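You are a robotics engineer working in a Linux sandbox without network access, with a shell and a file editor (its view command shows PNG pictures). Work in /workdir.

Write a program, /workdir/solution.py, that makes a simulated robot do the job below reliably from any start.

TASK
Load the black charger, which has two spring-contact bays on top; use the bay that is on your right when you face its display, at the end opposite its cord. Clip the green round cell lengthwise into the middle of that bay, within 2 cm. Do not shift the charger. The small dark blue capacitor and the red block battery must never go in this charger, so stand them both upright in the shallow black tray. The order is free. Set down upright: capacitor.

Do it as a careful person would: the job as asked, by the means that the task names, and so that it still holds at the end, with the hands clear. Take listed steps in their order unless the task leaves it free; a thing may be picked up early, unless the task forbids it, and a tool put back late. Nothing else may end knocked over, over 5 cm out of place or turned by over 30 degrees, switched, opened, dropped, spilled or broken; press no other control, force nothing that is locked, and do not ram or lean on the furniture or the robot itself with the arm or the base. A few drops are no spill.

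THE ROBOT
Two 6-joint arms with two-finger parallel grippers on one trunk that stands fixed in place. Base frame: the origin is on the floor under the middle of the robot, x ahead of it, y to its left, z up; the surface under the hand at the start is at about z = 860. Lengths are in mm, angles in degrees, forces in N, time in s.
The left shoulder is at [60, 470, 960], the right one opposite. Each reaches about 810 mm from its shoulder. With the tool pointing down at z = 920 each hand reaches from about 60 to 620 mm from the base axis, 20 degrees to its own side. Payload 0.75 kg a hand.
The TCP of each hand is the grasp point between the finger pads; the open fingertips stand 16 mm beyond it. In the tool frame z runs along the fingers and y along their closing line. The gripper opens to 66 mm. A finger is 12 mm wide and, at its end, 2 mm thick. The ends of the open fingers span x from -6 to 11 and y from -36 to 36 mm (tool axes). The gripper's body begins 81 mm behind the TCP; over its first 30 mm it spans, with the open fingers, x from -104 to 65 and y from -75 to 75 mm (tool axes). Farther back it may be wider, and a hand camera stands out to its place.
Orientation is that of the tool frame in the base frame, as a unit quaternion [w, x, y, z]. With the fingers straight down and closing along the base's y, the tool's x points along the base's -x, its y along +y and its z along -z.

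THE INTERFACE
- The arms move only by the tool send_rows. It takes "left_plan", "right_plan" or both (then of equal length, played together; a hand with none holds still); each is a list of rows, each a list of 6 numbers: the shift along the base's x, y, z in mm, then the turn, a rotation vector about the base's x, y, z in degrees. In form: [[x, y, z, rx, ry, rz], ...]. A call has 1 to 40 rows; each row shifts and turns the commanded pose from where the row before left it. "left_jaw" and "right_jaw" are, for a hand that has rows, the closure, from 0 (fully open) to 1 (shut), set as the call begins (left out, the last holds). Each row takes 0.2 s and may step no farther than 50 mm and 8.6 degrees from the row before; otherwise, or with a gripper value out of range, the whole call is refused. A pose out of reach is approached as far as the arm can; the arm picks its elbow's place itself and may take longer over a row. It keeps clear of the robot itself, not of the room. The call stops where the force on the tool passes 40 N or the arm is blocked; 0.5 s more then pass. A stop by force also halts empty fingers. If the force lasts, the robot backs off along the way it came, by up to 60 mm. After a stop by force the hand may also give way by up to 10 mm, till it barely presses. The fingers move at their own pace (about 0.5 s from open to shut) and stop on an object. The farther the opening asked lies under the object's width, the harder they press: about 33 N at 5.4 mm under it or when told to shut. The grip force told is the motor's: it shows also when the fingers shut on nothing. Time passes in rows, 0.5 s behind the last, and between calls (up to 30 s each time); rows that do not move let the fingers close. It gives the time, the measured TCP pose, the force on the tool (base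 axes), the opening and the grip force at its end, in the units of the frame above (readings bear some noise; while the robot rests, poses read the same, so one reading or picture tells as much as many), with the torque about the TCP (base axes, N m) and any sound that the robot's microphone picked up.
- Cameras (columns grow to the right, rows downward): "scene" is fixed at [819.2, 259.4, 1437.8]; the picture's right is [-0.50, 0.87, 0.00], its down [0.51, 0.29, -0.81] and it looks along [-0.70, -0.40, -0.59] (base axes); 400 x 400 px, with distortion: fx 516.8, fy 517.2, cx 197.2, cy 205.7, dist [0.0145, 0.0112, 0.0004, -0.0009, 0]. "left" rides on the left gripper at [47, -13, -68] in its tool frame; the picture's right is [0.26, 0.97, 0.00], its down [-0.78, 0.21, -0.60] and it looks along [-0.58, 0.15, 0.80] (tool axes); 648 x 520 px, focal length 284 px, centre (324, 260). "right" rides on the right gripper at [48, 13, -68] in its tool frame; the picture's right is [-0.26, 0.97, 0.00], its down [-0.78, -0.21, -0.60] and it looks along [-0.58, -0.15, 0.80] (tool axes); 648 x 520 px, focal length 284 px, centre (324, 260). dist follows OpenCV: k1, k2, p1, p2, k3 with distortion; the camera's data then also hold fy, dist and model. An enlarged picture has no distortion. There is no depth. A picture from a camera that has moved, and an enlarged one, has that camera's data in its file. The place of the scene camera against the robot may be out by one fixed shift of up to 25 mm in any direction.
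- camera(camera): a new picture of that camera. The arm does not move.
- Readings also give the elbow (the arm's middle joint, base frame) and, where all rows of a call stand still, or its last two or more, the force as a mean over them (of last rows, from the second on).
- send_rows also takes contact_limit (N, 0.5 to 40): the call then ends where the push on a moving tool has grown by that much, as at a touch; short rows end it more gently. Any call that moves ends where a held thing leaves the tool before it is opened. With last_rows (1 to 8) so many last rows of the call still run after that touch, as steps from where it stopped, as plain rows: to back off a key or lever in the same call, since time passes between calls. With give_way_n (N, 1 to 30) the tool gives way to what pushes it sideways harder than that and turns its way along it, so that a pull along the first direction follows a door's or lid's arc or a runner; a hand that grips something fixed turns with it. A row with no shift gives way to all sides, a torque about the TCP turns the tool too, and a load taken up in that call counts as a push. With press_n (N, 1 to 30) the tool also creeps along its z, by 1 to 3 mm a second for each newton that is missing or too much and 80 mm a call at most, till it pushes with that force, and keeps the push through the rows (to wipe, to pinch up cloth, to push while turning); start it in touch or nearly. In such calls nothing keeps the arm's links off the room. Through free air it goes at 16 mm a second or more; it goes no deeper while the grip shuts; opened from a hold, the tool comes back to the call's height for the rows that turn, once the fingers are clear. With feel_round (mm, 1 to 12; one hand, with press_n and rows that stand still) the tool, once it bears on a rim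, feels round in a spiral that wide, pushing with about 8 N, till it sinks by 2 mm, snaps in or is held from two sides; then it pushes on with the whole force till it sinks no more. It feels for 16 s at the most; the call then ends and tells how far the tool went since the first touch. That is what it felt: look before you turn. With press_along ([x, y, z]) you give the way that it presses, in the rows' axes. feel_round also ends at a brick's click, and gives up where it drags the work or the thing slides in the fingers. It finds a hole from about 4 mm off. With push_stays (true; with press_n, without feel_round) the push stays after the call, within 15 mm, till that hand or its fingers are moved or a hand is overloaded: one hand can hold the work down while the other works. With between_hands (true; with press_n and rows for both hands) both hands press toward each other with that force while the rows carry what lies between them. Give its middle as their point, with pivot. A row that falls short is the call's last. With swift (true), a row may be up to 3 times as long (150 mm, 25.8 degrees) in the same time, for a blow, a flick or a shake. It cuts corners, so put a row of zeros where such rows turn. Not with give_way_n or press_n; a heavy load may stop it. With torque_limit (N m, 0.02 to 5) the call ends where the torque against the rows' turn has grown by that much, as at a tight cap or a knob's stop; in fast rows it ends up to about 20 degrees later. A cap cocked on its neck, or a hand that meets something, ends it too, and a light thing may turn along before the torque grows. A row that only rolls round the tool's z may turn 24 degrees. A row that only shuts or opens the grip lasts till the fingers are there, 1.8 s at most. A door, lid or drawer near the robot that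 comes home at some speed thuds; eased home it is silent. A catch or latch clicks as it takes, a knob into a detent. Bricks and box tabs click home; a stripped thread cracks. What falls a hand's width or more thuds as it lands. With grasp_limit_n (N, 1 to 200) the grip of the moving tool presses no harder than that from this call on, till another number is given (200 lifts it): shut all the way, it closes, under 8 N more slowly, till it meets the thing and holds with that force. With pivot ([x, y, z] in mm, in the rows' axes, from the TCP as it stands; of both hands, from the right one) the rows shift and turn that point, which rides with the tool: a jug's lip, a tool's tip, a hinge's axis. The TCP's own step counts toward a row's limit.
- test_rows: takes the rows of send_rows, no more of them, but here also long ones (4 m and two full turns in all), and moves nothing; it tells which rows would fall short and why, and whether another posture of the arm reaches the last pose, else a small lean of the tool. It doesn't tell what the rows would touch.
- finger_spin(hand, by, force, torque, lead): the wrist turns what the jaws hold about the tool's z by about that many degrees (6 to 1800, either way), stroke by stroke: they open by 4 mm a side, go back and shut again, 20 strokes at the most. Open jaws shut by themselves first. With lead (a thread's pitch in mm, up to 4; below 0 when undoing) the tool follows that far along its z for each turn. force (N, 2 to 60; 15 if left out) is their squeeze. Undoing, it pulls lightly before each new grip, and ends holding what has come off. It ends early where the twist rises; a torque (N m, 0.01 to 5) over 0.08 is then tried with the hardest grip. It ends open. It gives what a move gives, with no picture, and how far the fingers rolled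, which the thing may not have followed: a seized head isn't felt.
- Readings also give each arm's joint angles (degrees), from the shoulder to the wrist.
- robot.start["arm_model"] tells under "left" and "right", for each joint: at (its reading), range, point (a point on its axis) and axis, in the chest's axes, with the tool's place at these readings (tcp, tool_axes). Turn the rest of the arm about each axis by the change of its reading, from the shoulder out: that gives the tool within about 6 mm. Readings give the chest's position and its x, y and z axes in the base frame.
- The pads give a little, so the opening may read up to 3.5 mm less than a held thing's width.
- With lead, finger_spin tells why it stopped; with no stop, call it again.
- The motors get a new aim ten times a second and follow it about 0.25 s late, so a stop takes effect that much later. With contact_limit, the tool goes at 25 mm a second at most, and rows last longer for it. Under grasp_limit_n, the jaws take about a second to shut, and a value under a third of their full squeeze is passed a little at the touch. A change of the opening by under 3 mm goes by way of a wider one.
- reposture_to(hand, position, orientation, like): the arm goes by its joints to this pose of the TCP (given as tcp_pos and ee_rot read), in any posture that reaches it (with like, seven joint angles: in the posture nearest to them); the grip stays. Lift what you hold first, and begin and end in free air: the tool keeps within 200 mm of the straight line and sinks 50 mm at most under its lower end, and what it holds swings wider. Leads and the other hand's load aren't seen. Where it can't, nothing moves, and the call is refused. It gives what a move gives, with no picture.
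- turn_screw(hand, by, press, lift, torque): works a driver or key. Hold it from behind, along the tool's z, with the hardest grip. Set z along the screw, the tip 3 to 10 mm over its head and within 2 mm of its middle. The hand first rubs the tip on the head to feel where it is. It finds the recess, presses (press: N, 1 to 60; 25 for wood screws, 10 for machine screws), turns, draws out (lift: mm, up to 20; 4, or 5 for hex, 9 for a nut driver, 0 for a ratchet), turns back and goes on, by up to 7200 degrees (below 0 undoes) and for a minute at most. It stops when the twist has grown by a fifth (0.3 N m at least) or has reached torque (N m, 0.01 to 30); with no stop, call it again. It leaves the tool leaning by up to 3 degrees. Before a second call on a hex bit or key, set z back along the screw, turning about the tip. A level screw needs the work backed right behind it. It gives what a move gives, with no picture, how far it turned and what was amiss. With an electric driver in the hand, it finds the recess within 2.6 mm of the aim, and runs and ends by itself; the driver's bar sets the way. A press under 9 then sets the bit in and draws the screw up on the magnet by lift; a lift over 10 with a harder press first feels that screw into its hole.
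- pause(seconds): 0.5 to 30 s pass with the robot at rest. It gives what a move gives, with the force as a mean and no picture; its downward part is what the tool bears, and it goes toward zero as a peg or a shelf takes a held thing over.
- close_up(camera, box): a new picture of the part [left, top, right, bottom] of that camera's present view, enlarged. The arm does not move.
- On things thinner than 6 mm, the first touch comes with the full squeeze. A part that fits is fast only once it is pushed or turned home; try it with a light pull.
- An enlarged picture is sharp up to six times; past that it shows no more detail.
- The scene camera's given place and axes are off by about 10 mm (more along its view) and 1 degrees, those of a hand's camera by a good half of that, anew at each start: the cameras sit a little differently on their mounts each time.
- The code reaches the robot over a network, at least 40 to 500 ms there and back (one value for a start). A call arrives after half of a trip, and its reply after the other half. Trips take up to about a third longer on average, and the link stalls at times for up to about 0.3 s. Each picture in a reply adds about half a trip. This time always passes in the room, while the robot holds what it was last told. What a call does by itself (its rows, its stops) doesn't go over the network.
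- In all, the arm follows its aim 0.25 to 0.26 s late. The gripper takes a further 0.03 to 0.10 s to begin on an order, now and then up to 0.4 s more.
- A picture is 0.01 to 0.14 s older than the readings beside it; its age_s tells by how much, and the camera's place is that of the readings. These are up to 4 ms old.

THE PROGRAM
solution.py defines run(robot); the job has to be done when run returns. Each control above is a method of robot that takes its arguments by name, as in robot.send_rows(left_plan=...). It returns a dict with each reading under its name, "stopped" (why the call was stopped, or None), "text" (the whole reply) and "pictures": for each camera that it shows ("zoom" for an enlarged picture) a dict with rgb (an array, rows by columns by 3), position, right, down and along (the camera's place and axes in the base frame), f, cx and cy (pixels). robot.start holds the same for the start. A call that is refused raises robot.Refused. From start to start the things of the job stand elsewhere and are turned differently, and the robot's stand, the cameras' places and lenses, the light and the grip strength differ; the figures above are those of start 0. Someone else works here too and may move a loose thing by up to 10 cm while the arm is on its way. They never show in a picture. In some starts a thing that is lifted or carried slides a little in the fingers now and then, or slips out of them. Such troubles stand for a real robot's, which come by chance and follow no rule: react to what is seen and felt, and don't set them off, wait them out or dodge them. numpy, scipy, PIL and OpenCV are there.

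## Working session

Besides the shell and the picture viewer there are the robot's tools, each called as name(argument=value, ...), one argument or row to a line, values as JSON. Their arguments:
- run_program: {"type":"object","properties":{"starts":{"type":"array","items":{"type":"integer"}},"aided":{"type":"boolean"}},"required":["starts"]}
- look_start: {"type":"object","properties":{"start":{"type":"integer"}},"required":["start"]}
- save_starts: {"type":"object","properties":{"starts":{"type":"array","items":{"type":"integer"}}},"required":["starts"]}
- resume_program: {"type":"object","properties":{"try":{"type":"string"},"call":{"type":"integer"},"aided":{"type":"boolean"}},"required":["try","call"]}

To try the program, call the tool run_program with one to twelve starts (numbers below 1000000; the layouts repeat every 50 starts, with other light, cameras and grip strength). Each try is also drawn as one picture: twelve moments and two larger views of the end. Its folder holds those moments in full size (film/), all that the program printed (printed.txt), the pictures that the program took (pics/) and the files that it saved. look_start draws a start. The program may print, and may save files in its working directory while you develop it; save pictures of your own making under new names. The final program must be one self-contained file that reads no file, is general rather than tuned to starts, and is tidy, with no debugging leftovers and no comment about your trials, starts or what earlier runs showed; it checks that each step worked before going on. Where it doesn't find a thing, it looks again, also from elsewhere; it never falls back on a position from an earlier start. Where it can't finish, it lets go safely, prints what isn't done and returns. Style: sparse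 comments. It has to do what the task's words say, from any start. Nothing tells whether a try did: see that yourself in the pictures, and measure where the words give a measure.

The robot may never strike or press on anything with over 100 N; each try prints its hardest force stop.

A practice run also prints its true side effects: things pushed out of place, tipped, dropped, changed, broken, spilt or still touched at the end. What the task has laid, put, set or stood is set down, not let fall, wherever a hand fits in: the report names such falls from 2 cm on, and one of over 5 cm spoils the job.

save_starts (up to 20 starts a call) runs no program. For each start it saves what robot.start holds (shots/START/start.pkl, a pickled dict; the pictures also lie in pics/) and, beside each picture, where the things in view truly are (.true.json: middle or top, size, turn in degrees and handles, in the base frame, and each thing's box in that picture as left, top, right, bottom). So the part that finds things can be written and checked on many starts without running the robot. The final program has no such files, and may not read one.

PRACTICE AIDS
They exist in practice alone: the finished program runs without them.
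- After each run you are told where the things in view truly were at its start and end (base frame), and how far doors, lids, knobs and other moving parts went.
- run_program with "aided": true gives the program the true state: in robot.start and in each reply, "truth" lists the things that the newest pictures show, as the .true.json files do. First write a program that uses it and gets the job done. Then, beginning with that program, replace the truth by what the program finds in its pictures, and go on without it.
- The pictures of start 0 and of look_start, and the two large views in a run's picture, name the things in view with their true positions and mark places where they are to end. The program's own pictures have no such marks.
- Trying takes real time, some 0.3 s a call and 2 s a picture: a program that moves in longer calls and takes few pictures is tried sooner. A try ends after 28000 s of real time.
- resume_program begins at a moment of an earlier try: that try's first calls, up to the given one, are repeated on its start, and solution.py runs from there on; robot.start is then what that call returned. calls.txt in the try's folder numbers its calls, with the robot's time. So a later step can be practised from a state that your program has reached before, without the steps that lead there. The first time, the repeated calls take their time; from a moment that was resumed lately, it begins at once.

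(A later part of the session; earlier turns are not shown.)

```bash
cd /workdir && cat src/70_plan.py src/80_job.py
```

```text
# ---------------------------------------------------------------- planning

def hand_points(arm, opening):
    """Points on the fingers, and points on the rest of the hand, in the tip frame."""
    fingers = [(x, side * (opening / 2 + y), -h) for side in (1, -1) for h in (0, 5, 11, 18, 26, 34, 42, 50)
               for x in np.linspace(-5 - 0.353 * h, 5 + 0.194 * h, 3) for y in (0.1 * h, 2 + 0.457 * h)]
    knuckles = [(x, side * (opening / 2 + y), z) for side in (1, -1) for y in (30, 62)
                for x, z in ((-20, -55), (2, -48), (20, -62))]
    body = level_grid((-107, -75), (62, 76), -98, 1)[::30, ::28].reshape(-1, 3)
    camera = arm.mount(level_grid((-22, -22), (23, 23), 0, 22).reshape(-1, 3))
    return np.array(fingers), np.vstack([knuckles, body, camera])


class Site:
    """Poses that a thing may take on one surface, in each of its symmetric turns, with a cost for choosing each."""

    def __init__(self, kind, floor, thing, choices):
        self.kind, self.floor = kind, floor
        self.positions = np.array([pose.p for pose, _ in choices for _ in thing.turns])
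        self.rotations = np.array([pose.R @ spin for pose, _ in choices for spin in thing.turns])
        self.costs = np.repeat([float(cost) for _, cost in choices], len(thing.turns))


class Planner:
    """Chooses hand, grasp and route for one thing, among the obstacles known at this moment."""

    def __init__(self, room, thing):
        self.room, self.thing, self.heights = room, thing, room.heights()
        self.others = [Box(t.pose, t.low, t.high) for t in room.things if t is not thing and t.pose is not None]
        self.boxes = self.others + room.tray.walls() + room.charger.contacts() + [room.charger.box]

    def clearance(self, points, floor=TABLE):
        gaps = [box.distance(points).min(axis=-1) for box in self.boxes if box.top > floor + 5]
        return np.min(gaps + [np.full(len(points), 99)], axis=0)

    def in_clutter(self, points, margin=0.0):
        heights = self.room.clutter.read(self.heights, points)
        return (heights > 0) & (points[..., 2] < TABLE + heights + margin)

    def crowding(self, site, fingers, rest):
        """What it costs that the hand comes close to things; infinite where it would touch."""
        gap = np.minimum(self.clearance(fingers, site.floor), self.clearance(rest, site.floor) - 4)
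        air = np.minimum(fingers[..., 2].min(axis=1), rest[..., 2].min(axis=1) - 5) - site.floor
        cost = (np.maximum(12 - gap, 0) / 5) ** 2 + 0.3 * np.maximum(2 - air, 0)
        cost += 0.12 * self.in_clutter(np.hstack([fingers, rest])).sum(axis=1)
        if site.kind == "here":
            cost += 1.4 * np.any(self.in_clutter(fingers, 6) & (fingers[..., 2] < TABLE + 12), axis=1)
        return np.where((gap < 2) | (air < -0.6), np.inf, cost)

    def rate(self, arm, site, hold, opening):
        """Tip positions and rotations for a hold on each of a site's poses, with their costs."""
        positions, rotations = site.positions + site.rotations @ hold.p, site.rotations @ hold.R
        (stretch, bend, roll), lean = arm.posture(positions, rotations), angle_between(rotations[..., 2], -Z)
        cost = site.costs + (np.maximum(stretch - 545, 0) / 22) ** 2 + (np.maximum(bend - 100, 0) / 10) ** 2
        cost += (lean / 25) ** 2 + (rotations[:, 2, 1] / 0.2) ** 2 * (site.kind == "bay")
        if site.kind == "here":
            repeats = sum(np.sum(rotations * tried, axis=(1, 2)) > 2.8 for tried in self.thing.approaches)
            cost += 2 * np.maximum(repeats - 2, 0)
        reserve = 0 if arm.load else 1
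        cost[(stretch < 270) | (stretch > LONGEST_STRETCH - 6 * reserve * (site.kind == "tray"))] = np.inf
        cost[(lean > 58 - 6 * reserve) | (bend < 12) | (bend > 119 - 4 * reserve) | (roll > 156)] = np.inf
        usable = np.isfinite(cost)
        if usable.any():
            parts = [positions[usable, None] + part @ rotations[usable].transpose(0, 2, 1)
                     for part in hand_points(arm, opening)]
            cost[usable] += self.crowding(site, *parts)
        swing = angle_between(rotations[..., 0], arm.tip.R[:, 0])
        return positions, rotations, cost + np.minimum(swing / 60, 0.25 + swing / 500)

    def best(self, arm, site, hold, opening):
        """The cheapest tip pose that the joints allow, with its cost."""
        positions, rotations, costs = self.rate(arm, site, hold, opening)
        for index in np.argsort(costs)[:6]:
            pose = Pose(positions[index], rotations[index])
            if np.isfinite(costs[index]) and arm.solve(pose) is not None:
                return pose, costs[index]
        return None, np.inf

    def here(self):
        pose, room = self.thing.pose, self.room
        floors = [f.floor for f in (room.tray, room.charger) if f.covers(pose.p) and pose.p[2] > f.floor - 3]
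        floor = min(max(floors + [TABLE]), self.thing.bottom(pose) + 6 * bool(floors))
        return Site("here", floor, self.thing, [(pose, 0)])

    def resting(self, point, rotation, floor):
        return Pose((point[0], point[1], floor - self.thing.bottom(Pose(R=rotation))), rotation)

    def goal(self):
        charger, tray = self.room.charger, self.room.tray
        if isinstance(self.thing, Cell):
            choices = [(charger.in_bay(rise, 14), cost) for rise, cost in ((8, 0), (10, 1.5))]
            return Site("bay", charger.floor + 2, self.thing, choices)
        choices = []
        for x, y in itertools.product((-46, -32, 0, 32, 46), (-18, 0, 18)):
            point = tray.pose((x, y, 0))
            gap = min([box.distance(point) for box in self.others] + [99])
            cost = abs(y) / 15 + abs(abs(x) - 32) / 16 + max(60 - gap, 0) / 10 if gap > 28 else np.inf
            choices += [(self.resting(point, rotation, tray.floor), cost) for rotation in self.thing.stances]
        choices.sort(key=lambda choice: choice[1])
        return Site("tray", tray.floor, self.thing, choices[:4 * len(self.thing.stances)])

    def bench(self):
        """Places on the bare bench, best where both hands reach."""
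        grid = self.room.clutter.points[0]
        free = cv2.distanceTransform(np.uint8(self.heights == 0), cv2.DIST_L2, 5) * self.room.clutter.step
        free = np.min([free] + [box.distance(grid) for box in self.boxes + [self.room.tray.box]], axis=0)
        reach = np.max([np.linalg.norm((grid - arm.shoulder)[..., :2], axis=-1) for arm in self.room.arms], axis=0)
        cost = (np.maximum(75 - free, 0) / 22) ** 2 + (np.maximum(reach - 520, 0) / 30) ** 2
        cost[free < 30] = np.inf
        if isinstance(self.thing, Cell):
            rotations = [turn(Z * yaw) @ self.room.charger.seated.R for yaw in range(-60, 61, 15)]
        elif self.thing.upright:
            rotations = self.thing.stances
        else:
            axis = self.thing.pose.R[:, 2]
            levelled = turn_between(axis, axis * ([1, 1, 0] if abs(axis[2]) < 0.9 else Z)) @ self.thing.pose.R
            rotations = self.thing.stances + [turn(Z * yaw) @ levelled for yaw in range(0, 360, 30)]
        choices = []
        for _ in range(4):
            best = np.unravel_index(cost.argmin(), cost.shape)
            choices += [(self.resting(grid[best], rotation, TABLE), cost[best] / 2) for rotation in rotations]
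            cost[np.linalg.norm(grid - grid[best], axis=-1) < 45] = np.inf
        return Site("bench", TABLE, self.thing, choices)

    def plan(self):
        """Hand, grasp, tip pose and the site to go to: the goal, or a place on the bench for a new grasp."""
        thing, here, goal = self.thing, self.here(), self.goal()

        @functools.cache
        def take(arm, grasp):
            return self.best(arm, here, grasp.pose, grasp.opening)

        def leave(arm, grasp, site):
            return self.best(arm, site, grasp.pose, grasp.width + 5)[1] + grasp.cost

        finish = {way: leave(*way, goal) for way in itertools.product(self.room.arms, thing.grasps)}
        options = [(take(*way)[1] + finish[way], way, goal) for way in finish]
        detour = 4 + 3 * thing.relays
        if min(option[0] for option in options) > detour + 1:
            relay = self.relay(finish)
            for grasp, arm in itertools.product(thing.grasps + thing.last_resorts, self.room.arms):
                margin = min(option[0] for option in options) - relay.costs.min() - grasp.cost - detour
                if margin > 0 and take(arm, grasp)[1] < margin:
                    options.append((take(arm, grasp)[1] + detour + leave(arm, grasp, relay), (arm, grasp), relay))
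        cost, way, site = min(options, key=lambda option: option[0])
        if not np.isfinite(cost):
            raise Trouble(f"no hand has a safe way to move the {thing.name}")
        return *way, take(*way)[0], site

    def relay(self, finish):
        """Places on the bench, each with the cost of going on from there; `finish` is that of each grasp's end."""
        site, turns = self.bench(), len(self.thing.turns)
        onward = np.full(len(site.costs), np.inf)
        for arm, grasp in sorted(finish, key=finish.get):
            if finish[arm, grasp] < min(min(finish.values()) + 8, onward.max()):
                onward = np.minimum(onward, self.rate(arm, site, grasp.pose, grasp.opening)[2] + finish[arm, grasp])
        site.costs = np.repeat(onward.reshape(-1, turns).min(axis=1), turns)
        return site

    def plan_press(self):
        """Hand and tip pose that push the cell onto its seat."""
        seat = Site("bay", self.room.charger.floor, self.thing, [(self.room.charger.seated, 0)])
        options = [(arm, *self.best(arm, seat, hold, STRADDLE))
                   for arm in self.room.arms for hold in self.thing.straddles]
        arm, tip, _ = min(options, key=lambda option: option[2] - (option[0] is self.room.busy))
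        if tip is None:
            raise Trouble("no hand can press the cell home")
        return arm, tip

    def route(self, arm, held, goal):
        """The raised ends and the sideways bend of a carry: low, and with only the cell over the charger."""
        start, charger = arm.tip, self.room.charger
        load = held(np.vstack([self.thing.body, self.thing.paint[::3]]))
        points = np.vstack([load, *hand_points(arm, arm.opening)])
        shares, aside, options = np.linspace(0, 1, 24), unit(np.cross(goal.p - start.p, Z)), []
        turned = np.array([points @ (turn(start.step_to(goal)[3:] * t) @ start.R).T for t in shares])
        halfway = turn_between(start.R[:, 2], start.R[:, 2] + goal.R[:, 2]) @ start.R
        for bend, height in itertools.product((0, -40, 40, -80, 80, -120, 120), (18, 28, 38, 48, 58, 70, 85)):
            ends = [arm.above(pose, max(TABLE + height - pose(load)[:, 2].min(), least))
                    for pose, least in ((start, 0), (goal, 12))]
            track = np.linspace(ends[0].p, ends[1].p, len(shares)) + np.outer(4 * shares * (1 - shares), aside * bend)
            swept = track[:, None] + turned
            cost = height / 25 + abs(bend) / 60 + (np.maximum(14 - self.clearance(swept), 0).max() / 3) ** 2
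            cost += 1.5 * self.in_clutter(swept, 10).any(axis=1).sum() ** 0.5
            cost += 50 * (arm.posture(track[12], halfway)[0] > LONGEST_STRETCH)
            if not isinstance(self.thing, Cell):
                cost += (np.maximum(50 - charger.box.distance(track[3:] * [1, 1, 0] + Z * TABLE), 0).max() / 12) ** 2
            options.append((cost, *ends, aside * bend))
        return min(options, key=lambda option: option[0])[1:]


# ---------------------------------------------------------------- the job

ROUNDS, ATTEMPTS = 4, 5


class Job:
    def __init__(self, robot):
        self.room, self.troubled = Room(robot), False
        self.done = dict.fromkeys(self.room.things, False)

    def fixture_for(self, thing):
        return self.room.charger if isinstance(thing, Cell) else self.room.tray

    def over_bay(self, thing):
        """Whether it is the cell, lying plus to plus along the right bay, clipped in or not."""
        charger = self.room.charger
        offset = (thing.pose.p - charger.seated.p) @ charger.pose.R
        aligned = angle_between(thing.pose.R[:, 2], charger.seated.R[:, 2]) < 25
        return isinstance(thing, Cell) and aligned and np.all(np.abs(offset) < (5, 7, 10))

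    def rise(self, cell):
        """How far the cell's higher end stands above its seat."""
        return cell.pose.p[2] + 22 * abs(cell.pose.R[2, 2]) - self.room.charger.seated.p[2]

    def arrived(self, thing):
        if isinstance(thing, Cell):
            return thing.clipped and self.over_bay(thing) and self.rise(thing) < 7
        return thing.set_down and thing.upright and self.room.tray.covers(thing.pose.p, -10)

    def inspect(self, thing):
        """Finds a thing; near its goal, it and the goal are measured from the same place."""
        room, fixture = self.room, self.fixture_for(thing)
        if thing.pose is None or not fixture.covers(thing.pose.p):
            room.search(thing)
            if not fixture.covers(thing.pose.p, 15):
                return
        arm = room.busy
        near = arm and np.linalg.norm(arm.tip.p - thing.pose.p) < 140
        if near and room.sight(arm, fixture, fixture.pose.p) and room.spot(arm, thing):
            return
        arm = room.nearest_arm(fixture.pose.p)
        for yaw in (0, -70, 65):
            if room.view_fixture(arm, fixture, fixture.pose.p, yaw, 185) and room.spot(arm, thing):
                return
        room.find_fixture(arm, fixture)
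        room.search(thing)

    def confirm(self, arm, thing, grasp, within, with_others=False):
        """The tip pose for a grasp after a new look, or None if the thing isn't where it was."""
        room, before = self.room, thing.pose
        view = room.look(arm)
        if not room.spot(arm, thing, view):
            room.search(thing)
            return None
        if with_others:
            room.spot_others(arm, thing, view)
        planner = Planner(room, thing)
        tip, _ = planner.best(arm, planner.here(), grasp.pose, grasp.opening)
        stayed = np.linalg.norm(thing.pose.p - before.p) < within
        return tip if tip and stayed and angle_between(tip.R[:, 1], arm.tip.R[:, 1]) < 25 else None

    def reach(self, thing):
        """Puts an open hand round the thing, looking twice on the way; returns hand, grasp and the site to go to."""
        room = self.room
        for _ in range(6):
            arm, grasp, tip, site = Planner(room, thing).plan()
            thing.approaches.append(tip.R)
            room.travel(arm, arm.backed(tip, 75))
            tip = self.confirm(arm, thing, grasp, 18, with_others=True)
            if tip is None:
                continue
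            clear = thing.pose(thing.body)[:, 2].max() + 9 - tip.p[2]
            arm.move(arm.backed(tip, clear), **arm.jaw(grasp.opening))
            tip = self.confirm(arm, thing, grasp, 6)
            if tip is not None:
                arm.settle(arm.backed(tip, clear), 1.5, 3, vertical=0.3)
                arm.move(tip, speed=50)
                arm.settle(tip, 1.3, 3)
                return arm, grasp, site
        raise Trouble(f"the {thing.name} never showed twice in the same place")

    def take(self, thing):
        arm, grasp, site = self.reach(thing)
        arm.grip(0, rows=3)
        if abs(arm.opening + 1.2 - grasp.width) > 3.5:
            raise Trouble(f"the fingers closed to {arm.opening:.0f} mm on the {thing.name}")
        self.touched(arm)
        held = arm.tip.inverse() @ thing.pose
        arm.load, arm.held = thing, Pose(held.p * [1, 0, 1], held.R)
        thing.approaches, thing.presses = [], 0
        thing.felt_home = thing.clipped = thing.set_down = False
        arm.move(arm.above(arm.tip, 15), speed=60)
        self.check_hold(arm)
        return arm, site

    def check_hold(self, arm):
        """Makes sure that the load is still between the fingers, and measures how it sits there."""
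        room, thing, fits = self.room, arm.load, []
        if arm.opening < 8:
            raise Trouble(f"the {thing.name} slipped out of the fingers")
        view = room.look(arm)
        for slide in (0, 7, 14, 20):
            guess = arm.held.moved(-slide * arm.tip.R[2] * [1, 0, 1])
            close = room.zoom(view, arm.tip(guess(thing.body)), 12, at_load=True)
            close.pose = arm.mount
            fit = fit_edges(close, guess, thing.edges, [4, 0.7, 4, 2, 8, 2], [5, 3, 1.5, 1])
            fits.append((fit.share * (fit.count > 12) - slide / 150, fit.pose))
            if fits[-1][0] > 0.85:
                break
        score, pose = max(fits, key=lambda fit: fit[0])
        if score > 0.6:
            arm.held = pose
        return view

    def target(self, arm, site):
        """The tip pose that leaves the load on a site, as things stand now."""
        planner = Planner(self.room, arm.load)
        site = site if site.kind == "bench" else planner.goal()
        for tilt in (0, 5, -5):
            tip, _ = planner.best(arm, site, arm.held.moved(degrees=Y * tilt).inverse(), arm.opening + 6)
            if tip is not None:
                return planner, tip
        raise Trouble(f"the {arm.name} hand can't set the {arm.load.name} down as it holds it")

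    def carry(self, arm, site):
        """Brings the load over a site and checks both; returns the tip pose that leaves it there."""
        room, fixture = self.room, self.fixture_for(arm.load)
        (planner, tip), found = self.target(arm, site), site.kind == "bench"
        for _ in range(4):
            first, last, bend = planner.route(arm, arm.held, tip)
            path = arm.line(arm.q, first, 80)
            arm.play(path + arm.line(path[-1], last, 100, bend))
            there = site.kind != "bench" and room.sight(arm, fixture, fixture.pose.p) or found
            if not there:
                room.find_fixture(arm, fixture)
                found = True
            room.spot_others(arm, arm.load, self.check_hold(arm))
            before, (planner, tip) = tip, self.target(arm, site)
            if there and np.linalg.norm(tip.p - before.p) < 12 and angle_between(tip.R[:, 0], before.R[:, 0]) < 20:
                return tip
        raise Trouble(f"the place for the {arm.load.name} keeps changing")

    def deliver(self, arm, site):
        thing, tip = arm.load, self.carry(arm, site)
        if site.kind == "bay":
            hover, snug = (tip.moved(self.room.charger.pose.R @ shift) for shift in ((0, -2, 7), (0, 2.8, -1)))
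            arm.move(hover, speed=50)
            arm.settle(hover, 0.8, 5, vertical=0.2)
            arm.move(tip.moved(Z * 2), speed=30)
            arm.move(snug, speed=30)
        else:
            arm.move(tip.moved(Z * 9), speed=60)
            arm.settle(tip.moved(Z * 9), 2.5, 2, vertical=0.3)
            arm.move(tip.moved(-Z * 2.5), speed=30)
        thing.pose, thing.set_down = arm.tip @ arm.held, True
        thing.relays += site.kind == "bench"
        self.let_go(arm, 5 if site.kind == "bay" else 10)

    def touched(self, arm):
        for fixture in (self.room.charger, self.room.tray):
            if fixture.covers(arm.tip.p, 20):
                self.room.unsettle(fixture)

    def let_go(self, arm, gap):
        arm.load = None
        self.touched(arm)
        arm.grip(arm.opening + gap, rows=2)
        arm.move(arm.backed(arm.tip, 32), speed=60)
        arm.move(arm.backed(arm.tip, 35), **arm.jaw(FULL_OPENING))

    def see_in_bay(self, arm, cell):
        room = self.room
        if not (room.sight(arm, room.charger, room.charger.pose.p) and room.spot(arm, cell) and self.over_bay(cell)):
            raise Trouble("the cell doesn't show in the bay")

    def press(self, cell):
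        """Pushes both ends of the cell down, the higher one first, with a fingertip on either side of its back."""
        room, felt_before = self.room, cell.felt_home
        arm, middle = Planner(room, cell).plan_press()
        hold = room.charger.seated.inverse() @ middle
        room.travel(arm, arm.backed(middle, 60))
        self.see_in_bay(arm, cell)
        seated, slope = room.charger.seated, cell.pose.R[2, 2]
        high = seated.R[:, 2] * np.copysign(1, slope)
        pushes = [(high, np.clip(cell.pose.p[2] + 14 * abs(slope) - seated.p[2], 0, 9)), (-high, 0)]
        cell.felt_home = all([self.push_home(arm, (seated @ hold).moved(14 * end), -end, rise) for end, rise in pushes])
        cell.clipped = cell.felt_home and felt_before
        arm.move(arm.backed(middle, 60), **arm.jaw(FULL_OPENING))
        self.see_in_bay(arm, cell)
        cell.clipped |= cell.felt_home and self.rise(cell) < 3.3

    def push_home(self, arm, home, inward, rise):
        """Pushes harder and harder, and towards the cell's middle; tells whether the tips came to rest at `home`."""
        arm.move(home.moved(Z * 15), speed=60, **arm.jaw(STRADDLE))
        arm.settle(home.moved(Z * 15), 1.0, 4, vertical=0.2)
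        path = arm.line(arm.q, home.moved(Z * rise), 30)
        try:
            arm.play(path)
            for force in range(4, 20, 3):
                rise = min(rise, max(arm.tip.p[2] - home.p[2], 0))
                path += arm.line(path[-1], home.moved(Z * rise), 60)[-1:]
                arm.play(path[-1:] * 2, push=force * (0.25 * inward - Z), aimed=path[-2])
                if arm.tip.p[2] < home.p[2] + 1.5 or arm.opening > STRADDLE + 3.5:
                    break
            left = arm.tip.p[2] - home.p[2]
            arm.play(path[-1:] * 2, aimed=path[-1])
        except Trouble:
            left = arm.tip.p[2] - home.p[2]
        self.touched(arm)
        arm.move(arm.above(arm.tip, home.p[2] + 16 - arm.tip.p[2]), speed=40, **arm.jaw(STRADDLE + 7))
        return -3.5 < left < 1.5

    def recover(self):
        """After trouble: sets down what is held, and takes the hand clear."""
        arm = self.room.busy
        if arm is None:
            return
        arm.send([np.zeros(6)] * 2)
        if arm.load and arm.opening > 8:
            try:
                return self.deliver(arm, Planner(self.room, arm.load).bench())
            except Trouble as trouble:
                print(trouble)
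            arm.send([np.zeros(6)] * 2)
        if arm.load and arm.opening > 8:
            self.lower_load(arm)
        if arm.tip.p[2] < CRUISE - 15:
            self.let_go(arm, 8)
        arm.load = None

    def lower_load(self, arm):
        """Lowers the load onto whatever lies under it."""
        room, pose = self.room, arm.tip @ arm.held
        floor = max([TABLE] + [fixture.floor for fixture in (room.tray, room.charger) if fixture.covers(pose.p)])
        arm.move(arm.tip.moved(Z * (floor - 2 - arm.load.bottom(pose))), speed=30)

    def attempt(self, step, *arguments):
        """Clears up any earlier trouble, then runs a step; tells whether that went through."""
        try:
            if self.troubled:
                self.recover()
            self.troubled = False
            step(*arguments)
            return True
        except Exception as trouble:
            print(trouble)
            # A failed recovery is repeated only while something is still held.
            self.troubled = not self.troubled or any(arm.load for arm in self.room.arms)
            return False

    def check(self, thing):
        self.done[thing] = False
        self.inspect(thing)
        self.done[thing] = self.arrived(thing)

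    def worth_pressing(self, cell):
        """No press helps a cell whose minus end lies on top of the spring's tab."""
        on_tab = self.room.charger.pose.inverse()(cell.pose.p)[1] < -3
        return self.over_bay(cell) and cell.presses < (3 if cell.felt_home else 0 if on_tab else 2)

    def advance(self, thing):
        if self.worth_pressing(thing):
            thing.presses += 1
            self.press(thing)
        else:
            self.deliver(*self.take(thing))

    def finish(self, thing):
        """Works on a thing until a look shows it where it belongs; tells whether the first look already did."""
        for count in range(ATTEMPTS + 1):
            if not self.attempt(self.check, thing):
                break
            if self.done[thing]:
                return count == 0
            if count < ATTEMPTS:
                self.attempt(self.advance, thing)
        return False

    def work(self):
        """Goes over the three things till a whole round finds nothing to do."""
        room = self.room
        if not (self.attempt(room.calibrate) or self.attempt(room.calibrate)):
            return
        for thing in room.things[::-1]:
            self.attempt(room.search, thing)
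        for _ in range(ROUNDS):
            if all([self.finish(thing) for thing in room.things]):
                break


def run(robot):
    job = Job(robot)
    job.work()
    for _ in range(2):
        if job.room.busy:
            job.attempt(job.room.park, job.room.busy)
    for thing, done in job.done.items():
        print(f"{'Done' if done else 'NOT done'}: the {thing.name} in the {job.fixture_for(thing).name}")
```

```bash
cd /workdir && cat src/60_room.py src/50_things.py
```

```text
# ---------------------------------------------------------------- looking and calibrating

CRUISE = TABLE + 100


def finger_edges(opening):
    samples = []
    for side in (1, -1):
        near, ridge, far, _, _, ridge_top, far_top, _ = finger(opening, side, 32)
        inside = (ridge_top + far_top) / 2
        samples += along(near, far, "dark", inside, 1.0, 1.5)
        samples += along(ridge, ridge_top, "dark", inside, 2) + along(far, far_top, "dark", inside, 2)
    return samples


class Clutter:
    """How high anything may stand at each place: what no picture has shown to be air over the bare bench."""

    corner, step, levels = np.array([140, -580]), 4, np.array([3, 9, 16, 24, 32, 40, 48])

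    def __init__(self):
        self.points = np.stack([level_grid(self.corner, (640, 580), TABLE + z, self.step) for z in self.levels])
        self.empty = np.zeros(self.points.shape[:3], bool)

    def carve(self, view):
        bare = cv2.morphologyEx(np.uint8(view.mask("bench")), cv2.MORPH_CLOSE, np.ones((3, 3), np.uint8))
        bare = cv2.erode(bare * (view.hidden == 0), cv2.getStructuringElement(cv2.MORPH_ELLIPSE, (13, 13)))
        self.empty |= view.sample(bare, view.project(np.vstack(self.points)), 0).reshape(self.empty.shape) > 0.5

    def heights(self, boxes):
        """The map, without the places that known boxes account for."""
        heights = (~self.empty * (self.levels[:, None, None] + 4.0)).max(axis=0)
        for box in boxes:
            heights[box.distance(self.points[0] * [1, 1, 0] + Z * (box.top - 1)) < 8] = 0
        return heights

    def read(self, heights, points):
        cells = np.int32((points[..., :2] - self.corner) / self.step + 0.5)
        cells = np.clip(cells, 0, np.array(heights.shape[::-1]) - 1)
        return heights[cells[..., 1], cells[..., 0]]


class Room:
    """The cameras, and one Kalman filter for the arms' joint errors and the places of charger and tray."""

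    def __init__(self, robot):
        self.robot = robot
        self.arms = [Arm(robot, name) for name in HANDS]
        self.charger, self.tray = Charger(), Tray()
        self.state = np.zeros(30)
        self.doubt = np.diag(np.square([1.3, 1.3, 1.3, 3, 3, 3, 1.5, 1.5, 1.5, 0.5, 0.5, 0.5] * 2 + [200] * 6))
        for arm, first in zip(self.arms, (0, 12)):
            arm.slot = slice(first, first + 12)
            arm.errors = self.state[arm.slot]
        for fixture, first in ((self.charger, 24), (self.tray, 27)):
            fixture.slot = slice(first, first + 3)
            fixture.place = self.state[fixture.slot]
        self.table = {name: table_colour(picture["rgb"]) for name, picture in robot.start["pictures"].items()}
        self.things = [Battery(), Capacitor(), Cell()]
        self.clutter, self.uncarved, self.busy = Clutter(), [], None

    def look(self, arm=None, box=None, at_load=False):
        """A picture from a hand's camera, or from the scene camera."""
        name = arm.name if arm else "scene"
        if box is None:
            picture = self.robot.camera(camera=name)["pictures"][name]
        else:
            picture = self.robot.close_up(camera=name, box=box)["pictures"]["zoom"]
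        if self.table[name] is None:
            self.table[name] = table_colour(picture["rgb"])
        table = 170 * TABLE_TINT if self.table[name] is None else self.table[name]
        view = View(picture, arm.tip @ arm.mount if arm else camera_pose(picture), table)
        view.arm = arm
        if arm:
            view.q = arm.q
            for side, part in itertools.product((1, -1), (finger, knuckle)):
                view.hide(arm.tip(part(arm.opening, side)), view.f / 110)
            if arm.load and not at_load:
                view.hide(arm.tip(arm.held(arm.load.body)), view.f / 50)
            self.uncarved += [view] * (box is None)
        return view

    def zoom(self, view, points, margin, at_load=False):
        """An enlarged picture of the points, from the camera of a view that is still current."""
        pixels = view.project(points)
        low, high = pixels.min(axis=0), pixels.max(axis=0)
        share = np.clip(((high - low + 2 * margin * view.scale(points.mean(axis=0))) / view.size).max(), 1 / 6, 1)
        half = share * view.size / 2
        middle = np.clip((low + high) / 2, half, view.size - half)
        return self.look(view.arm, [int(round(v)) for v in np.r_[middle - half, middle + half]], at_load)

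    def nearest_arm(self, point):
        return min(self.arms, key=lambda arm: np.linalg.norm(point - arm.shoulder) - 40 * (arm is self.busy))

    def travel(self, arm, goal):
        """Takes a hand to a pose by way of the free air, once the other is out of the way. An empty hand opens."""
        if self.busy not in (None, arm):
            self.park(self.busy)
        self.busy = arm
        tip, goals = arm.tip, []
        if np.linalg.norm((goal.p - tip.p)[:2]) > 15 or np.linalg.norm(tip.step_to(goal)[3:]) > 15:
            goals = [arm.above(pose, CRUISE - pose.p[2]) for pose in (tip, goal) if pose.p[2] < CRUISE - 15]
        goals = [pose for pose in goals if arm.solve(pose) is not None]
        arm.move(*goals, goal, **({} if arm.load else arm.jaw(FULL_OPENING)))

    def park(self, arm):
        self.travel(arm, Pose((250, 380 * arm.sign, CRUISE + 70), DOWN))
        self.busy = None

    def vantage(self, arm, point, yaw, distance=200.0):
        """A tip pose from which the hand's camera sees the point just beyond the fingertips."""
        hinge = unit(np.cross(point - arm.shoulder, Z))
        for lean, change in itertools.product((0, 10, 20, 30, 40, 50), (0, 20)):
            rotation = turn(hinge * lean) @ turn(Z * (yaw + change)) @ DOWN
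            pose = Pose(point - rotation @ (arm.mount.p + distance * unit([-0.26, 0.09 * arm.sign, 0.96])), rotation)
            pose.p[2] = max(pose.p[2], CRUISE - 10)
            if arm.posture(pose.p, rotation)[0] < LONGEST_STRETCH - 15 and arm.solve(pose) is not None:
                return pose
        return None

    def align_camera(self, arm):
        """Finds the camera's true place on the hand from the outline of the fingers."""
        for y, yaw in ((400, 0), (330, -50), (200, 40), (120, -90)):
            self.travel(arm, Pose((240, y * arm.sign, CRUISE), turn(Z * yaw * arm.sign) @ DOWN))
            fingers, doubt, shares = Pose(), np.diag(np.square([8, 8, 8, 0.7, 0.7, 0.7])), []
            for opening, reaches in ((FULL_OPENING, [16, 10, 5, 2, 1]), (24, [3, 2, 1, 0.6])):
                if opening < FULL_OPENING:
                    arm.grip(opening, rows=3)
                view, edges = self.look(arm), finger_edges(arm.opening)
                self.uncarved.pop()
                view.pose, view.hidden[:] = arm.mount, 0
                fit = fit_edges(view, fingers, lambda eye: edges, doubt, reaches)
                fingers, doubt = fit.pose, np.linalg.inv(np.linalg.inv(doubt) + fit.information)
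                shares.append(fit.share)
            if min(shares) > 0.75:
                arm.mount = fingers.inverse() @ arm.mount
                return
        raise Trouble(f"the {arm.name} camera doesn't show its fingers clearly")

    def slack(self, arm, point):
        """The doubt (mm, degrees) that an arm's unknown errors leave in the pose of something seen at a point."""
        if arm is None:
            return np.array([20, 20, 15, 1.5, 1.5, 1.5])
        seen = arm.tip.inverse() @ Pose(point)
        steps = [Pose(point).step_to(arm.tip_at(arm.q, arm.errors + d) @ seen) for d in 0.1 * np.eye(12)]
        slopes = np.transpose(steps) / 0.1
        return np.sqrt(np.diag(slopes @ self.doubt[arm.slot, arm.slot] @ slopes.T))

    def learn(self, fixture, view, fit):
        """Takes a sighting into the filter; tells whether it agreed with a level thing on the bench.

        Only a full view may give the fixture a new place."""
        arm, seen = view.arm, view.pose.inverse() @ fit.pose
        weight = fit.information @ np.linalg.inv(np.eye(6) + np.diag(fixture.blur ** 2) @ fit.information)

        def miss(state):
            return fixture.pose_at(state[fixture.slot]).step_to(arm.tip_at(view.q, state[arm.slot]) @ arm.mount @ seen)

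        for moved in [False] * fixture.known + [True] * (fit.count > fixture.least_count):
            start, doubt = self.state.copy(), self.doubt.copy()
            if moved:
                start[fixture.slot] = *fit.pose.p[:2], heading(fit.pose.R[:, 0])
                doubt[fixture.slot], doubt[:, fixture.slot] = 0, 0
                doubt[fixture.slot, fixture.slot] = 200 ** 2 * np.eye(3)
            state, prior = start.copy(), np.linalg.inv(doubt)
            for _ in range(4):
                error = miss(state)
                slopes = np.array([miss(state + d) - error for d in 0.01 * np.eye(30)]).T / 0.01
                information = prior + slopes.T @ weight @ slopes
                state -= np.linalg.solve(information, slopes.T @ weight @ error + prior @ (state - start))
            surprise = miss(state) @ weight @ miss(state) + (state - start) @ prior @ (state - start)
            if surprise < (40 if fit.share > 0.8 else 15):
                self.state[:], self.doubt, fixture.known = state, np.linalg.inv(information), True
                return True
        return False

    def unsettle(self, fixture):
        """Allows for a touch having shifted a fixture a little."""
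        self.doubt[fixture.slot, fixture.slot] += np.eye(3)

    def sight(self, arm, fixture, expected):
        """Measures a fixture from where the hand is; tells whether it was seen near the expected point."""
        view = self.look(arm)
        spots = [fixture.pose] * fixture.known
        spots += [pose for pose in fixture.search(view) if np.linalg.norm(pose.p - expected) < 140]
        for spot in spots[:3]:
            close = self.zoom(view, spot(fixture.body), 22)
            fits = [fixture.fit(close, guess, self.slack(arm, spot.p)) for guess in fixture.guesses(close, spot)]
            for fit in sorted(fits, key=lambda fit: -fit.count):
                pinned = np.linalg.eigvalsh(fit.information[:2, :2])[0] > 2 and fit.count > fixture.least_count / 2
                if pinned and fit.share > fixture.least_share and self.learn(fixture, close, fit):
                    return True
        return False

    def view_fixture(self, arm, fixture, point, yaw, distance=200.0):
        pose = self.vantage(arm, point, yaw * arm.sign, distance)
        if pose is None:
            return False
        self.travel(arm, pose)
        return self.sight(arm, fixture, point)

    def find_fixture(self, arm, fixture):
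        hints = [fixture.pose] * fixture.known + fixture.search(self.look())
        sweep = [fixture.pose_at((x, y * arm.sign, 0)) for y in (0, 150, 300, -150) for x in (440, 300)]
        for hint in hints + sweep:
            if any(self.view_fixture(arm, fixture, hint.p, yaw, 230) for yaw in ((0, -60) if hint in hints else (0,))):
                return
        raise Trouble(f"the {fixture.name} wasn't found")

    def calibrate(self):
        left, right = self.arms
        self.busy = right
        for arm, near, far in ((left, self.charger, self.tray), (right, self.tray, self.charger)):
            self.align_camera(arm)
            self.find_fixture(arm, near)
            for yaw, distance in ((65, 210), (-90, 185)):
                self.view_fixture(arm, near, near.pose.p, yaw, distance)
            hints = [far.pose] if far.known else far.search(self.look(), 1)
            for hint in hints:
                self.view_fixture(arm, far, hint.p, -60, 280)

    def heights(self):
        """The clutter map, brought up to date."""
        while self.uncarved:
            view = self.uncarved.pop()
            view.pose = view.arm.tip_at(view.q) @ view.arm.mount
            self.clutter.carve(view)
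        known = [Box(thing.pose, thing.low, thing.high) for thing in self.things if thing.pose is not None]
        return self.clutter.heights(known + [self.charger.box, self.tray.box])

    def floors(self, view, pixel):
        """Heights of the surfaces that something seen at a pixel may rest on."""
        on_deck = self.charger.covers(view.on_level(pixel, self.charger.floor + 7), 8)
        in_tray = self.tray.covers(view.on_level(pixel, self.tray.floor + 12), 5)
        return [self.tray.floor if in_tray else TABLE] + [self.charger.floor, self.charger.floor - 5] * bool(on_deck)

    def by_wall(self, point):
        """Whether something at this point may lean on the tray's wall or the charger's side."""
        return any(fixture.covers(point, 28) and not fixture.covers(point, -inside)
                   for fixture, inside in ((self.tray, 26), (self.charger, 0)))

    def patches(self, thing, view, anywhere):
        """Where a thing may be in a view, as sets of points; those near its last known place come first."""
        patches = [view.on_level(pixels, TABLE + 12) for pixels in thing.blobs(view)]
        if thing.pose is None:
            return patches
        gaps = [np.linalg.norm(patch.mean(axis=0) - thing.pose.p) for patch in patches]
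        last = [thing.pose(thing.body)] if min(gaps, default=99) > 30 and view.sees(thing.pose.p)[0] else []
        near = [patch for patch, gap in zip(patches, gaps) if gap < 140]
        return last + near + [patch for patch, gap in zip(patches, gaps) if gap >= 140 and anywhere]

    def spot(self, arm, thing, view=None, anywhere=True):
        """Looks for a thing from where a camera is, and notes its pose; at a new place it has to show whole."""
        view = view or self.look(arm)
        for patch in self.patches(thing, view, anywhere)[:4]:
            close, point = self.zoom(view, patch, 20), patch.mean(axis=0)
            blobs, middle = thing.blobs(close), close.project(point)
            if not blobs:
                continue
            blob = min(blobs, key=lambda blob: np.linalg.norm(blob - middle, axis=1).mean())
            floors, slack, likely = self.floors(close, blob.mean(axis=0)), self.slack(arm, point), []
            if self.charger.floor in floors:
                slack = slack + [0, 0, 3, 8, 8, 0]
                if isinstance(thing, Cell):
                    likely = [self.charger.in_bay(*rest) for rest in ((0, 0), (5.5, 14), (3.5, -7))]
            may_lean = self.by_wall(close.on_level(blob.mean(axis=0), TABLE + 22))
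            pose = thing.match(close, blob, floors, slack, likely, may_lean)
            if pose and (close.shows_whole(blob) or thing.pose and np.linalg.norm(pose.p - thing.pose.p) < 30):
                thing.pose = pose
                return True
        return False

    def spot_others(self, arm, thing, view):
        for other in self.things:
            if other is not thing:
                self.spot(arm, other, view, anywhere=False)

    def search(self, thing):
        """Looks for a thing with a hand's camera: from where it is, from over the likeliest place, then all over."""
        if self.busy and self.spot(self.busy, thing):
            return
        self.spot(None, thing)
        points = [np.array([x, y, TABLE]) for y in (60, 220, -100, 380, -260, -420) for x in (290, 450)]
        if thing.pose is not None:
            points = [thing.pose.p] + sorted(points, key=lambda point: np.linalg.norm(point - thing.pose.p))
        for yaw, point in itertools.product((0, -80), points):
            arm = self.nearest_arm(point)
            pose = self.vantage(arm, point, yaw * arm.sign, 230)
            if pose is not None:
                self.travel(arm, pose)
                if self.spot(arm, thing):
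                    return
        thing.pose = None
        raise Trouble(f"the {thing.name} wasn't found")


# ---------------------------------------------------------------- the three loose things

LYING = turn(Y * 90)
STRADDLE = 8.0


class Thing:
    """Its z runs from its foot to its silver end. `paint` is its coloured body, `metal` what stands out of that,
    and `bare` are points, with their normals, that don't have its colour."""

    def __init__(self):
        self.pose, self.relays, self.approaches = None, 0, []
        self.presses, self.felt_home, self.clipped, self.set_down = 0, False, False, False

    @property
    def upright(self):
        return self.pose.R[2, 2] > 0.95

    def bottom(self, pose):
        return pose(np.vstack([self.paint, self.metal]))[:, 2].min()

    @property
    def body(self):
        return box_corners(self.low, self.high)

    def edges(self, eye):
        return outline(self.paint, eye, self.channel, 1.5)

    def blobs(self, view):
        """Pixels of each patch of its colour that has about its size, the best match first."""
        mask = np.uint8(view.mask(self.colour) & (view.hidden == 0))
        gap = int(1.5 * view.scale(view.on_level(view.size / 2, TABLE))) * 2 + 1
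        _, labels, stats, centres = cv2.connectedComponentsWithStats(cv2.dilate(mask, np.ones((gap, gap), np.uint8)))
        found = []
        for label in np.argsort(-stats[1:, 4])[:60] + 1:
            pixels = np.float32(np.argwhere((labels == label) & (mask > 0))[:, ::-1] + 0.5)
            point = view.on_level(centres[label], TABLE + 10)
            share = cv2.contourArea(cv2.convexHull(pixels)) / view.scale(point) ** 2 / self.area
            if len(pixels) > 8 and 0.12 < share < 4 and 130 < point[0] < 600 and abs(point[1]) < 600:
                found.append((abs(np.log(share)), pixels))
        return [pixels for _, pixels in sorted(found, key=lambda blob: blob[0])]

    def shine(self, view, pose):
        """How well the parts without its colour show as such; 0 where none is in sight."""
        points, normals = pose(self.bare[:, :3]), self.bare[:, 3:] @ pose.R.T
        points = points[(np.sum(unit(view.pose.p - points) * normals, axis=1) > 0.33) & view.sees(points)]
        if len(points) < 2:
            return 0.0
        colours = view.sample(view.rgb, view.project(points)[None], 1)
        bare = coloured("pale", colours) if isinstance(self, Cell) else ~coloured(self.colour, colours)
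        return 2 * np.mean(bare) - 0.9

    def glitter(self, view, pose):
        """How much fine detail shows where its metal stands out; 0 where that is out of sight."""
        scale = view.scale(pose.p)
        metal, body = (view.silhouette(pose(part)) for part in (self.metal, self.paint))
        rim, in_front = np.ones((int(scale) * 2 + 1,) * 2, np.uint8), (view.pose.p - pose.p) @ pose.R[:, 2] > 0
        metal = (metal > 0) & (cv2.dilate(body | view.hidden, rim) <= cv2.erode(body, rim) * in_front)
        busy = np.sum(view.detail[metal] > 0.02) / max(metal.sum(), 1)
        return (2 * min(busy / self.detail, 1) - 1) * min(metal.sum() / scale ** 2 / 40, 1)

    def match(self, view, pixels, floors, slack, likely=(), may_lean=False):
        """The resting pose that best explains a patch of its colour, or None; `likely` poses are always tried."""
        shown = cv2.fillConvexPoly(np.zeros_like(view.hidden), cv2.convexHull(np.int32(pixels)), 1)
        clear = view.hidden[::3, ::3] == 0
        shown = (shown[::3, ::3] > 0) & clear
        middle = 3 * np.argwhere(shown).mean(axis=0)[::-1]

        def drawn(pose):
            return (view.silhouette(pose(self.paint))[::3, ::3] > 0) & clear

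        def overlap(pose):
            body = drawn(pose)
            return np.sum(body & shown) / np.sum(body | shown)

        def centred(rotation, level):
            pose = Pose(view.on_level(middle, level), rotation)
            body = np.argwhere(drawn(pose))
            return pose.moved(pose.p - view.on_level(3 * body.mean(axis=0)[::-1], level)) if len(body) else pose

        def likeliest(rests, levels):
            poses = [centred(turn(Z * yaw) @ rest, level - self.bottom(Pose(R=rest)))
                     for level in levels for rest, yaws in rests for yaw in yaws]
            return sorted(poses, key=lambda pose: -overlap(pose) - 0.05 * self.shine(view, pose))[:6]

        slopes = [(turn(Y * tilt) @ rest, yaws) for rest, yaws in self.rests if abs(rest[2, 2]) < 0.5
                  for tilt in (-50, -28, 28, 50)]
        leaning = likeliest(slopes, floors[:1]) if may_lean else []
        results = []
        for guess in likeliest(self.rests, floors) + [centred(pose.R, pose.p[2]) for pose in likely] + leaning:
            leans = guess in leaning
            spread = slack * [0, 0, 1, 1, 1, 0] + ([5, 5, 2, 10, 10, 15] if leans else [5, 5, 1, 0.3, 0.3, 15])
            fit = fit_edges(view, guess, self.edges, spread, [4, 2.5, 1.5, 1])
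            pose = fit.pose
            fits = fit.share > 0.6 + 0.15 * leans and fit.count > 12 and overlap(pose) > 0.5
            if fits and view.sees(pose(self.paint)).mean() > 0.6:
                expected = sum(np.linalg.norm(pose.p - other.p) < 8 and pose.R[:, 2] @ other.R[:, 2] > 0.9
                               for other in [*likely, self.pose] if other)
                signs = self.shine(view, pose) + self.glitter(view, pose) + expected - leans
                results.append((overlap(pose) + fit.share + 0.15 * signs, pose))
        return max(results, key=lambda result: result[0], default=(0, None))[1]


class Grasp:
    """The tip's pose in a thing's frame: `swing` from end-on, and `depth` past the point `level` on its axis."""

    def __init__(self, swing, level, depth, width, spare, spin=0, roll=0, cost=0.0):
        rotation = turn(Z * spin) @ turn(Y * swing) @ DOWN @ turn(Z * roll)
        self.pose, self.width = Pose(Z * level + rotation[:, 2] * depth, rotation), width
        self.opening, self.cost = width + spare, cost + 1.5 * (spare < 12)


def side_on(swings, reach):
    """Swing, level and depth of grasps on a lying thing, with the lowest corner of the tips `reach` below its axis."""
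    return [(side * swing, 0, (reach - 5 * abs(np.cos(np.radians(swing)))) / np.sin(np.radians(swing)))
            for swing in swings for side in (1, -1)]


def near_wall(sides, end):
    """Narrow, shallow grasps along a lying thing; `sides` are its widths, each with its spin."""
    return [Grasp(swing, level, depth, width, 7, spin, cost=12) for swing, _, depth in side_on((70, 90, 110), 1)
            for level in (-end, 0, end) for width, spin in sides]


def over_ends(level, length, spins=(0,), cost=10):
    return [Grasp(90, level, 3, length, 11, spin, roll, cost) for spin in spins for roll in (90, -90)]


def straddle(swing):
    """The tip's pose in the cell's frame with the corners of both fingers on the middle of its back."""
    rotation = turn(Y * swing) @ DOWN
    corner = min((5 * side * rotation[:, 0] for side in (1, -1)), key=lambda corner: corner[0] * swing)
    return Pose((5.75 * np.sign(swing), 0, 0) - corner * (abs(swing) != 90), rotation)


def facing(normal, points):
    return np.c_[points, np.tile(normal, (len(points), 1))]


class Cell(Thing):
    name, colour, channel, area = "cell", "green", "green", 550
    paint = np.vstack([ring(6.6, -25.1), ring(7, -24.6), ring(7, 14.5)])
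    low, high = np.array([-7, -7, -25]), np.array([7, 7, 25])
    bare = np.vstack([np.c_[ring(7, z, 16), ring(1, 0, 16)] for z in (17, 21)])
    metal, detail = np.vstack([ring(6, 17), ring(6, 23)]), 0.4
    rests = [(LYING, range(0, 360, 15))]
    turns = [turn(Z * spin) for spin in range(0, 360, 5)]
    grasps = [Grasp(*hold, 14, spare, cost=cost) for reach, cost in ((4.5, 0), (3, 0.8), (1, 4))
              for hold in side_on(range(50, 131, 10), reach) for spare in (16, 8)]
    grasps += [Grasp(swing, level, depth, 14, 12, cost=5)
               for swing, _, depth in side_on((70, 90, 110), 3) for level in (-14, 14)]
    last_resorts = near_wall([(14, 0)], 20) + over_ends(0, 50)
    straddles = [straddle(side * swing) for swing in range(50, 131, 10) for side in (1, -1)]

    def edges(self, eye):
        band = ring(7, 14.5)
        samples = [sample for sample in super().edges(eye) if sample[0][2] < 14]
        for a, b in zip(band, np.roll(band, 1, axis=0)):
            if unit((a + b) * [1, 1, 0]) @ unit(eye - a) > 0.3:
                samples += along(a, b, "green", (a + b) / 2 - Z, 1.0, 0)
        return samples


class Capacitor(Thing):
    name, colour, channel, area = "capacitor", "blue", "grey", 330
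    paint, disc = np.vstack([ring(7.8, -12.3), ring(7.8, 11.6), ring(7.05, 12.3)]), ring(6.2, 12.2)
    low, high = np.array([-7.7, -7.7, -12.3]), np.array([7.7, 7.7, 18.7])
    bare = facing(Z, ring(4, 12.2, 12))
    metal, detail = np.vstack([ring(4.5, 13.5), ring(4.5, 18.5)]), 0.25
    rests = [(np.eye(3), [0]), (LYING, range(0, 360, 15))]
    turns, stances = [turn(Z * spin) for spin in range(0, 360, 10)], [np.eye(3)]
    holds = [(swing, 2, 5) for swing in range(-30, 31, 15)] + [(swing, 3, 2) for swing in (-50, -45, -40, 40, 45, 50)]
    grasps = [Grasp(*hold, 15, spare) for hold in holds + side_on((70, 90, 110), 4.5) for spare in (20, 9)]
    grasps += [Grasp(swing, 6, 3, 15, 14, cost=0.7) for swing in range(-30, 31, 15)]
    last_resorts = near_wall([(15, 0)], 8) + over_ends(3, 28, cost=25)

    def edges(self, eye):
        rim = outline(self.disc, eye, "light", 1.5) if unit(eye - 12 * Z)[2] > 0.3 else []
        return super().edges(eye) + rim


class Battery(Thing):
    name, colour, channel, area = "battery", "red", "red", 1000
    paint = np.vstack([rounded_rectangle(12.85, 8.7, 2.9, z) for z in (-22, 22)])
    low, high = np.array([-13, -9, -22]), np.array([13, 9, 26])
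    bare = np.vstack([facing(Z, ring(1.5, 25.5, 4) + X * x) for x in (-6.4, 6.4)]
                     + [facing(side, np.linspace((-8, 0, 16), (8, 0, 16), 8) + 8.7 * side) for side in (Y, -Y)])
    metal, detail = box_corners((-10, -3, 23), (10, 3, 26)), 0.4
    rests = [(rest, range(0, 180, 15)) for rest in (np.eye(3), DOWN)]
    rests += [(LYING @ turn(Z * spin), range(0, 360, 15)) for spin in (0, 90)]
    turns, stances = [np.eye(3), turn(Z * 180)], [turn(Z * yaw) for yaw in range(0, 180, 15)]
    holds = [(swing, 6, 6) for swing in range(-30, 31, 15)] + [(swing, 4, 3) for swing in (-50, -45, -40, 40, 45, 50)]
    grasps = [Grasp(*hold, width, spare, spin) for hold in holds + side_on((70, 90, 110), 6)
              for width, spin in ((17.5, 0), (26, 90)) for spare in (20, 9)]
    last_resorts = near_wall([(17.5, 0), (26, 90)], 17) + over_ends(2, 47, range(0, 180, 15))
```

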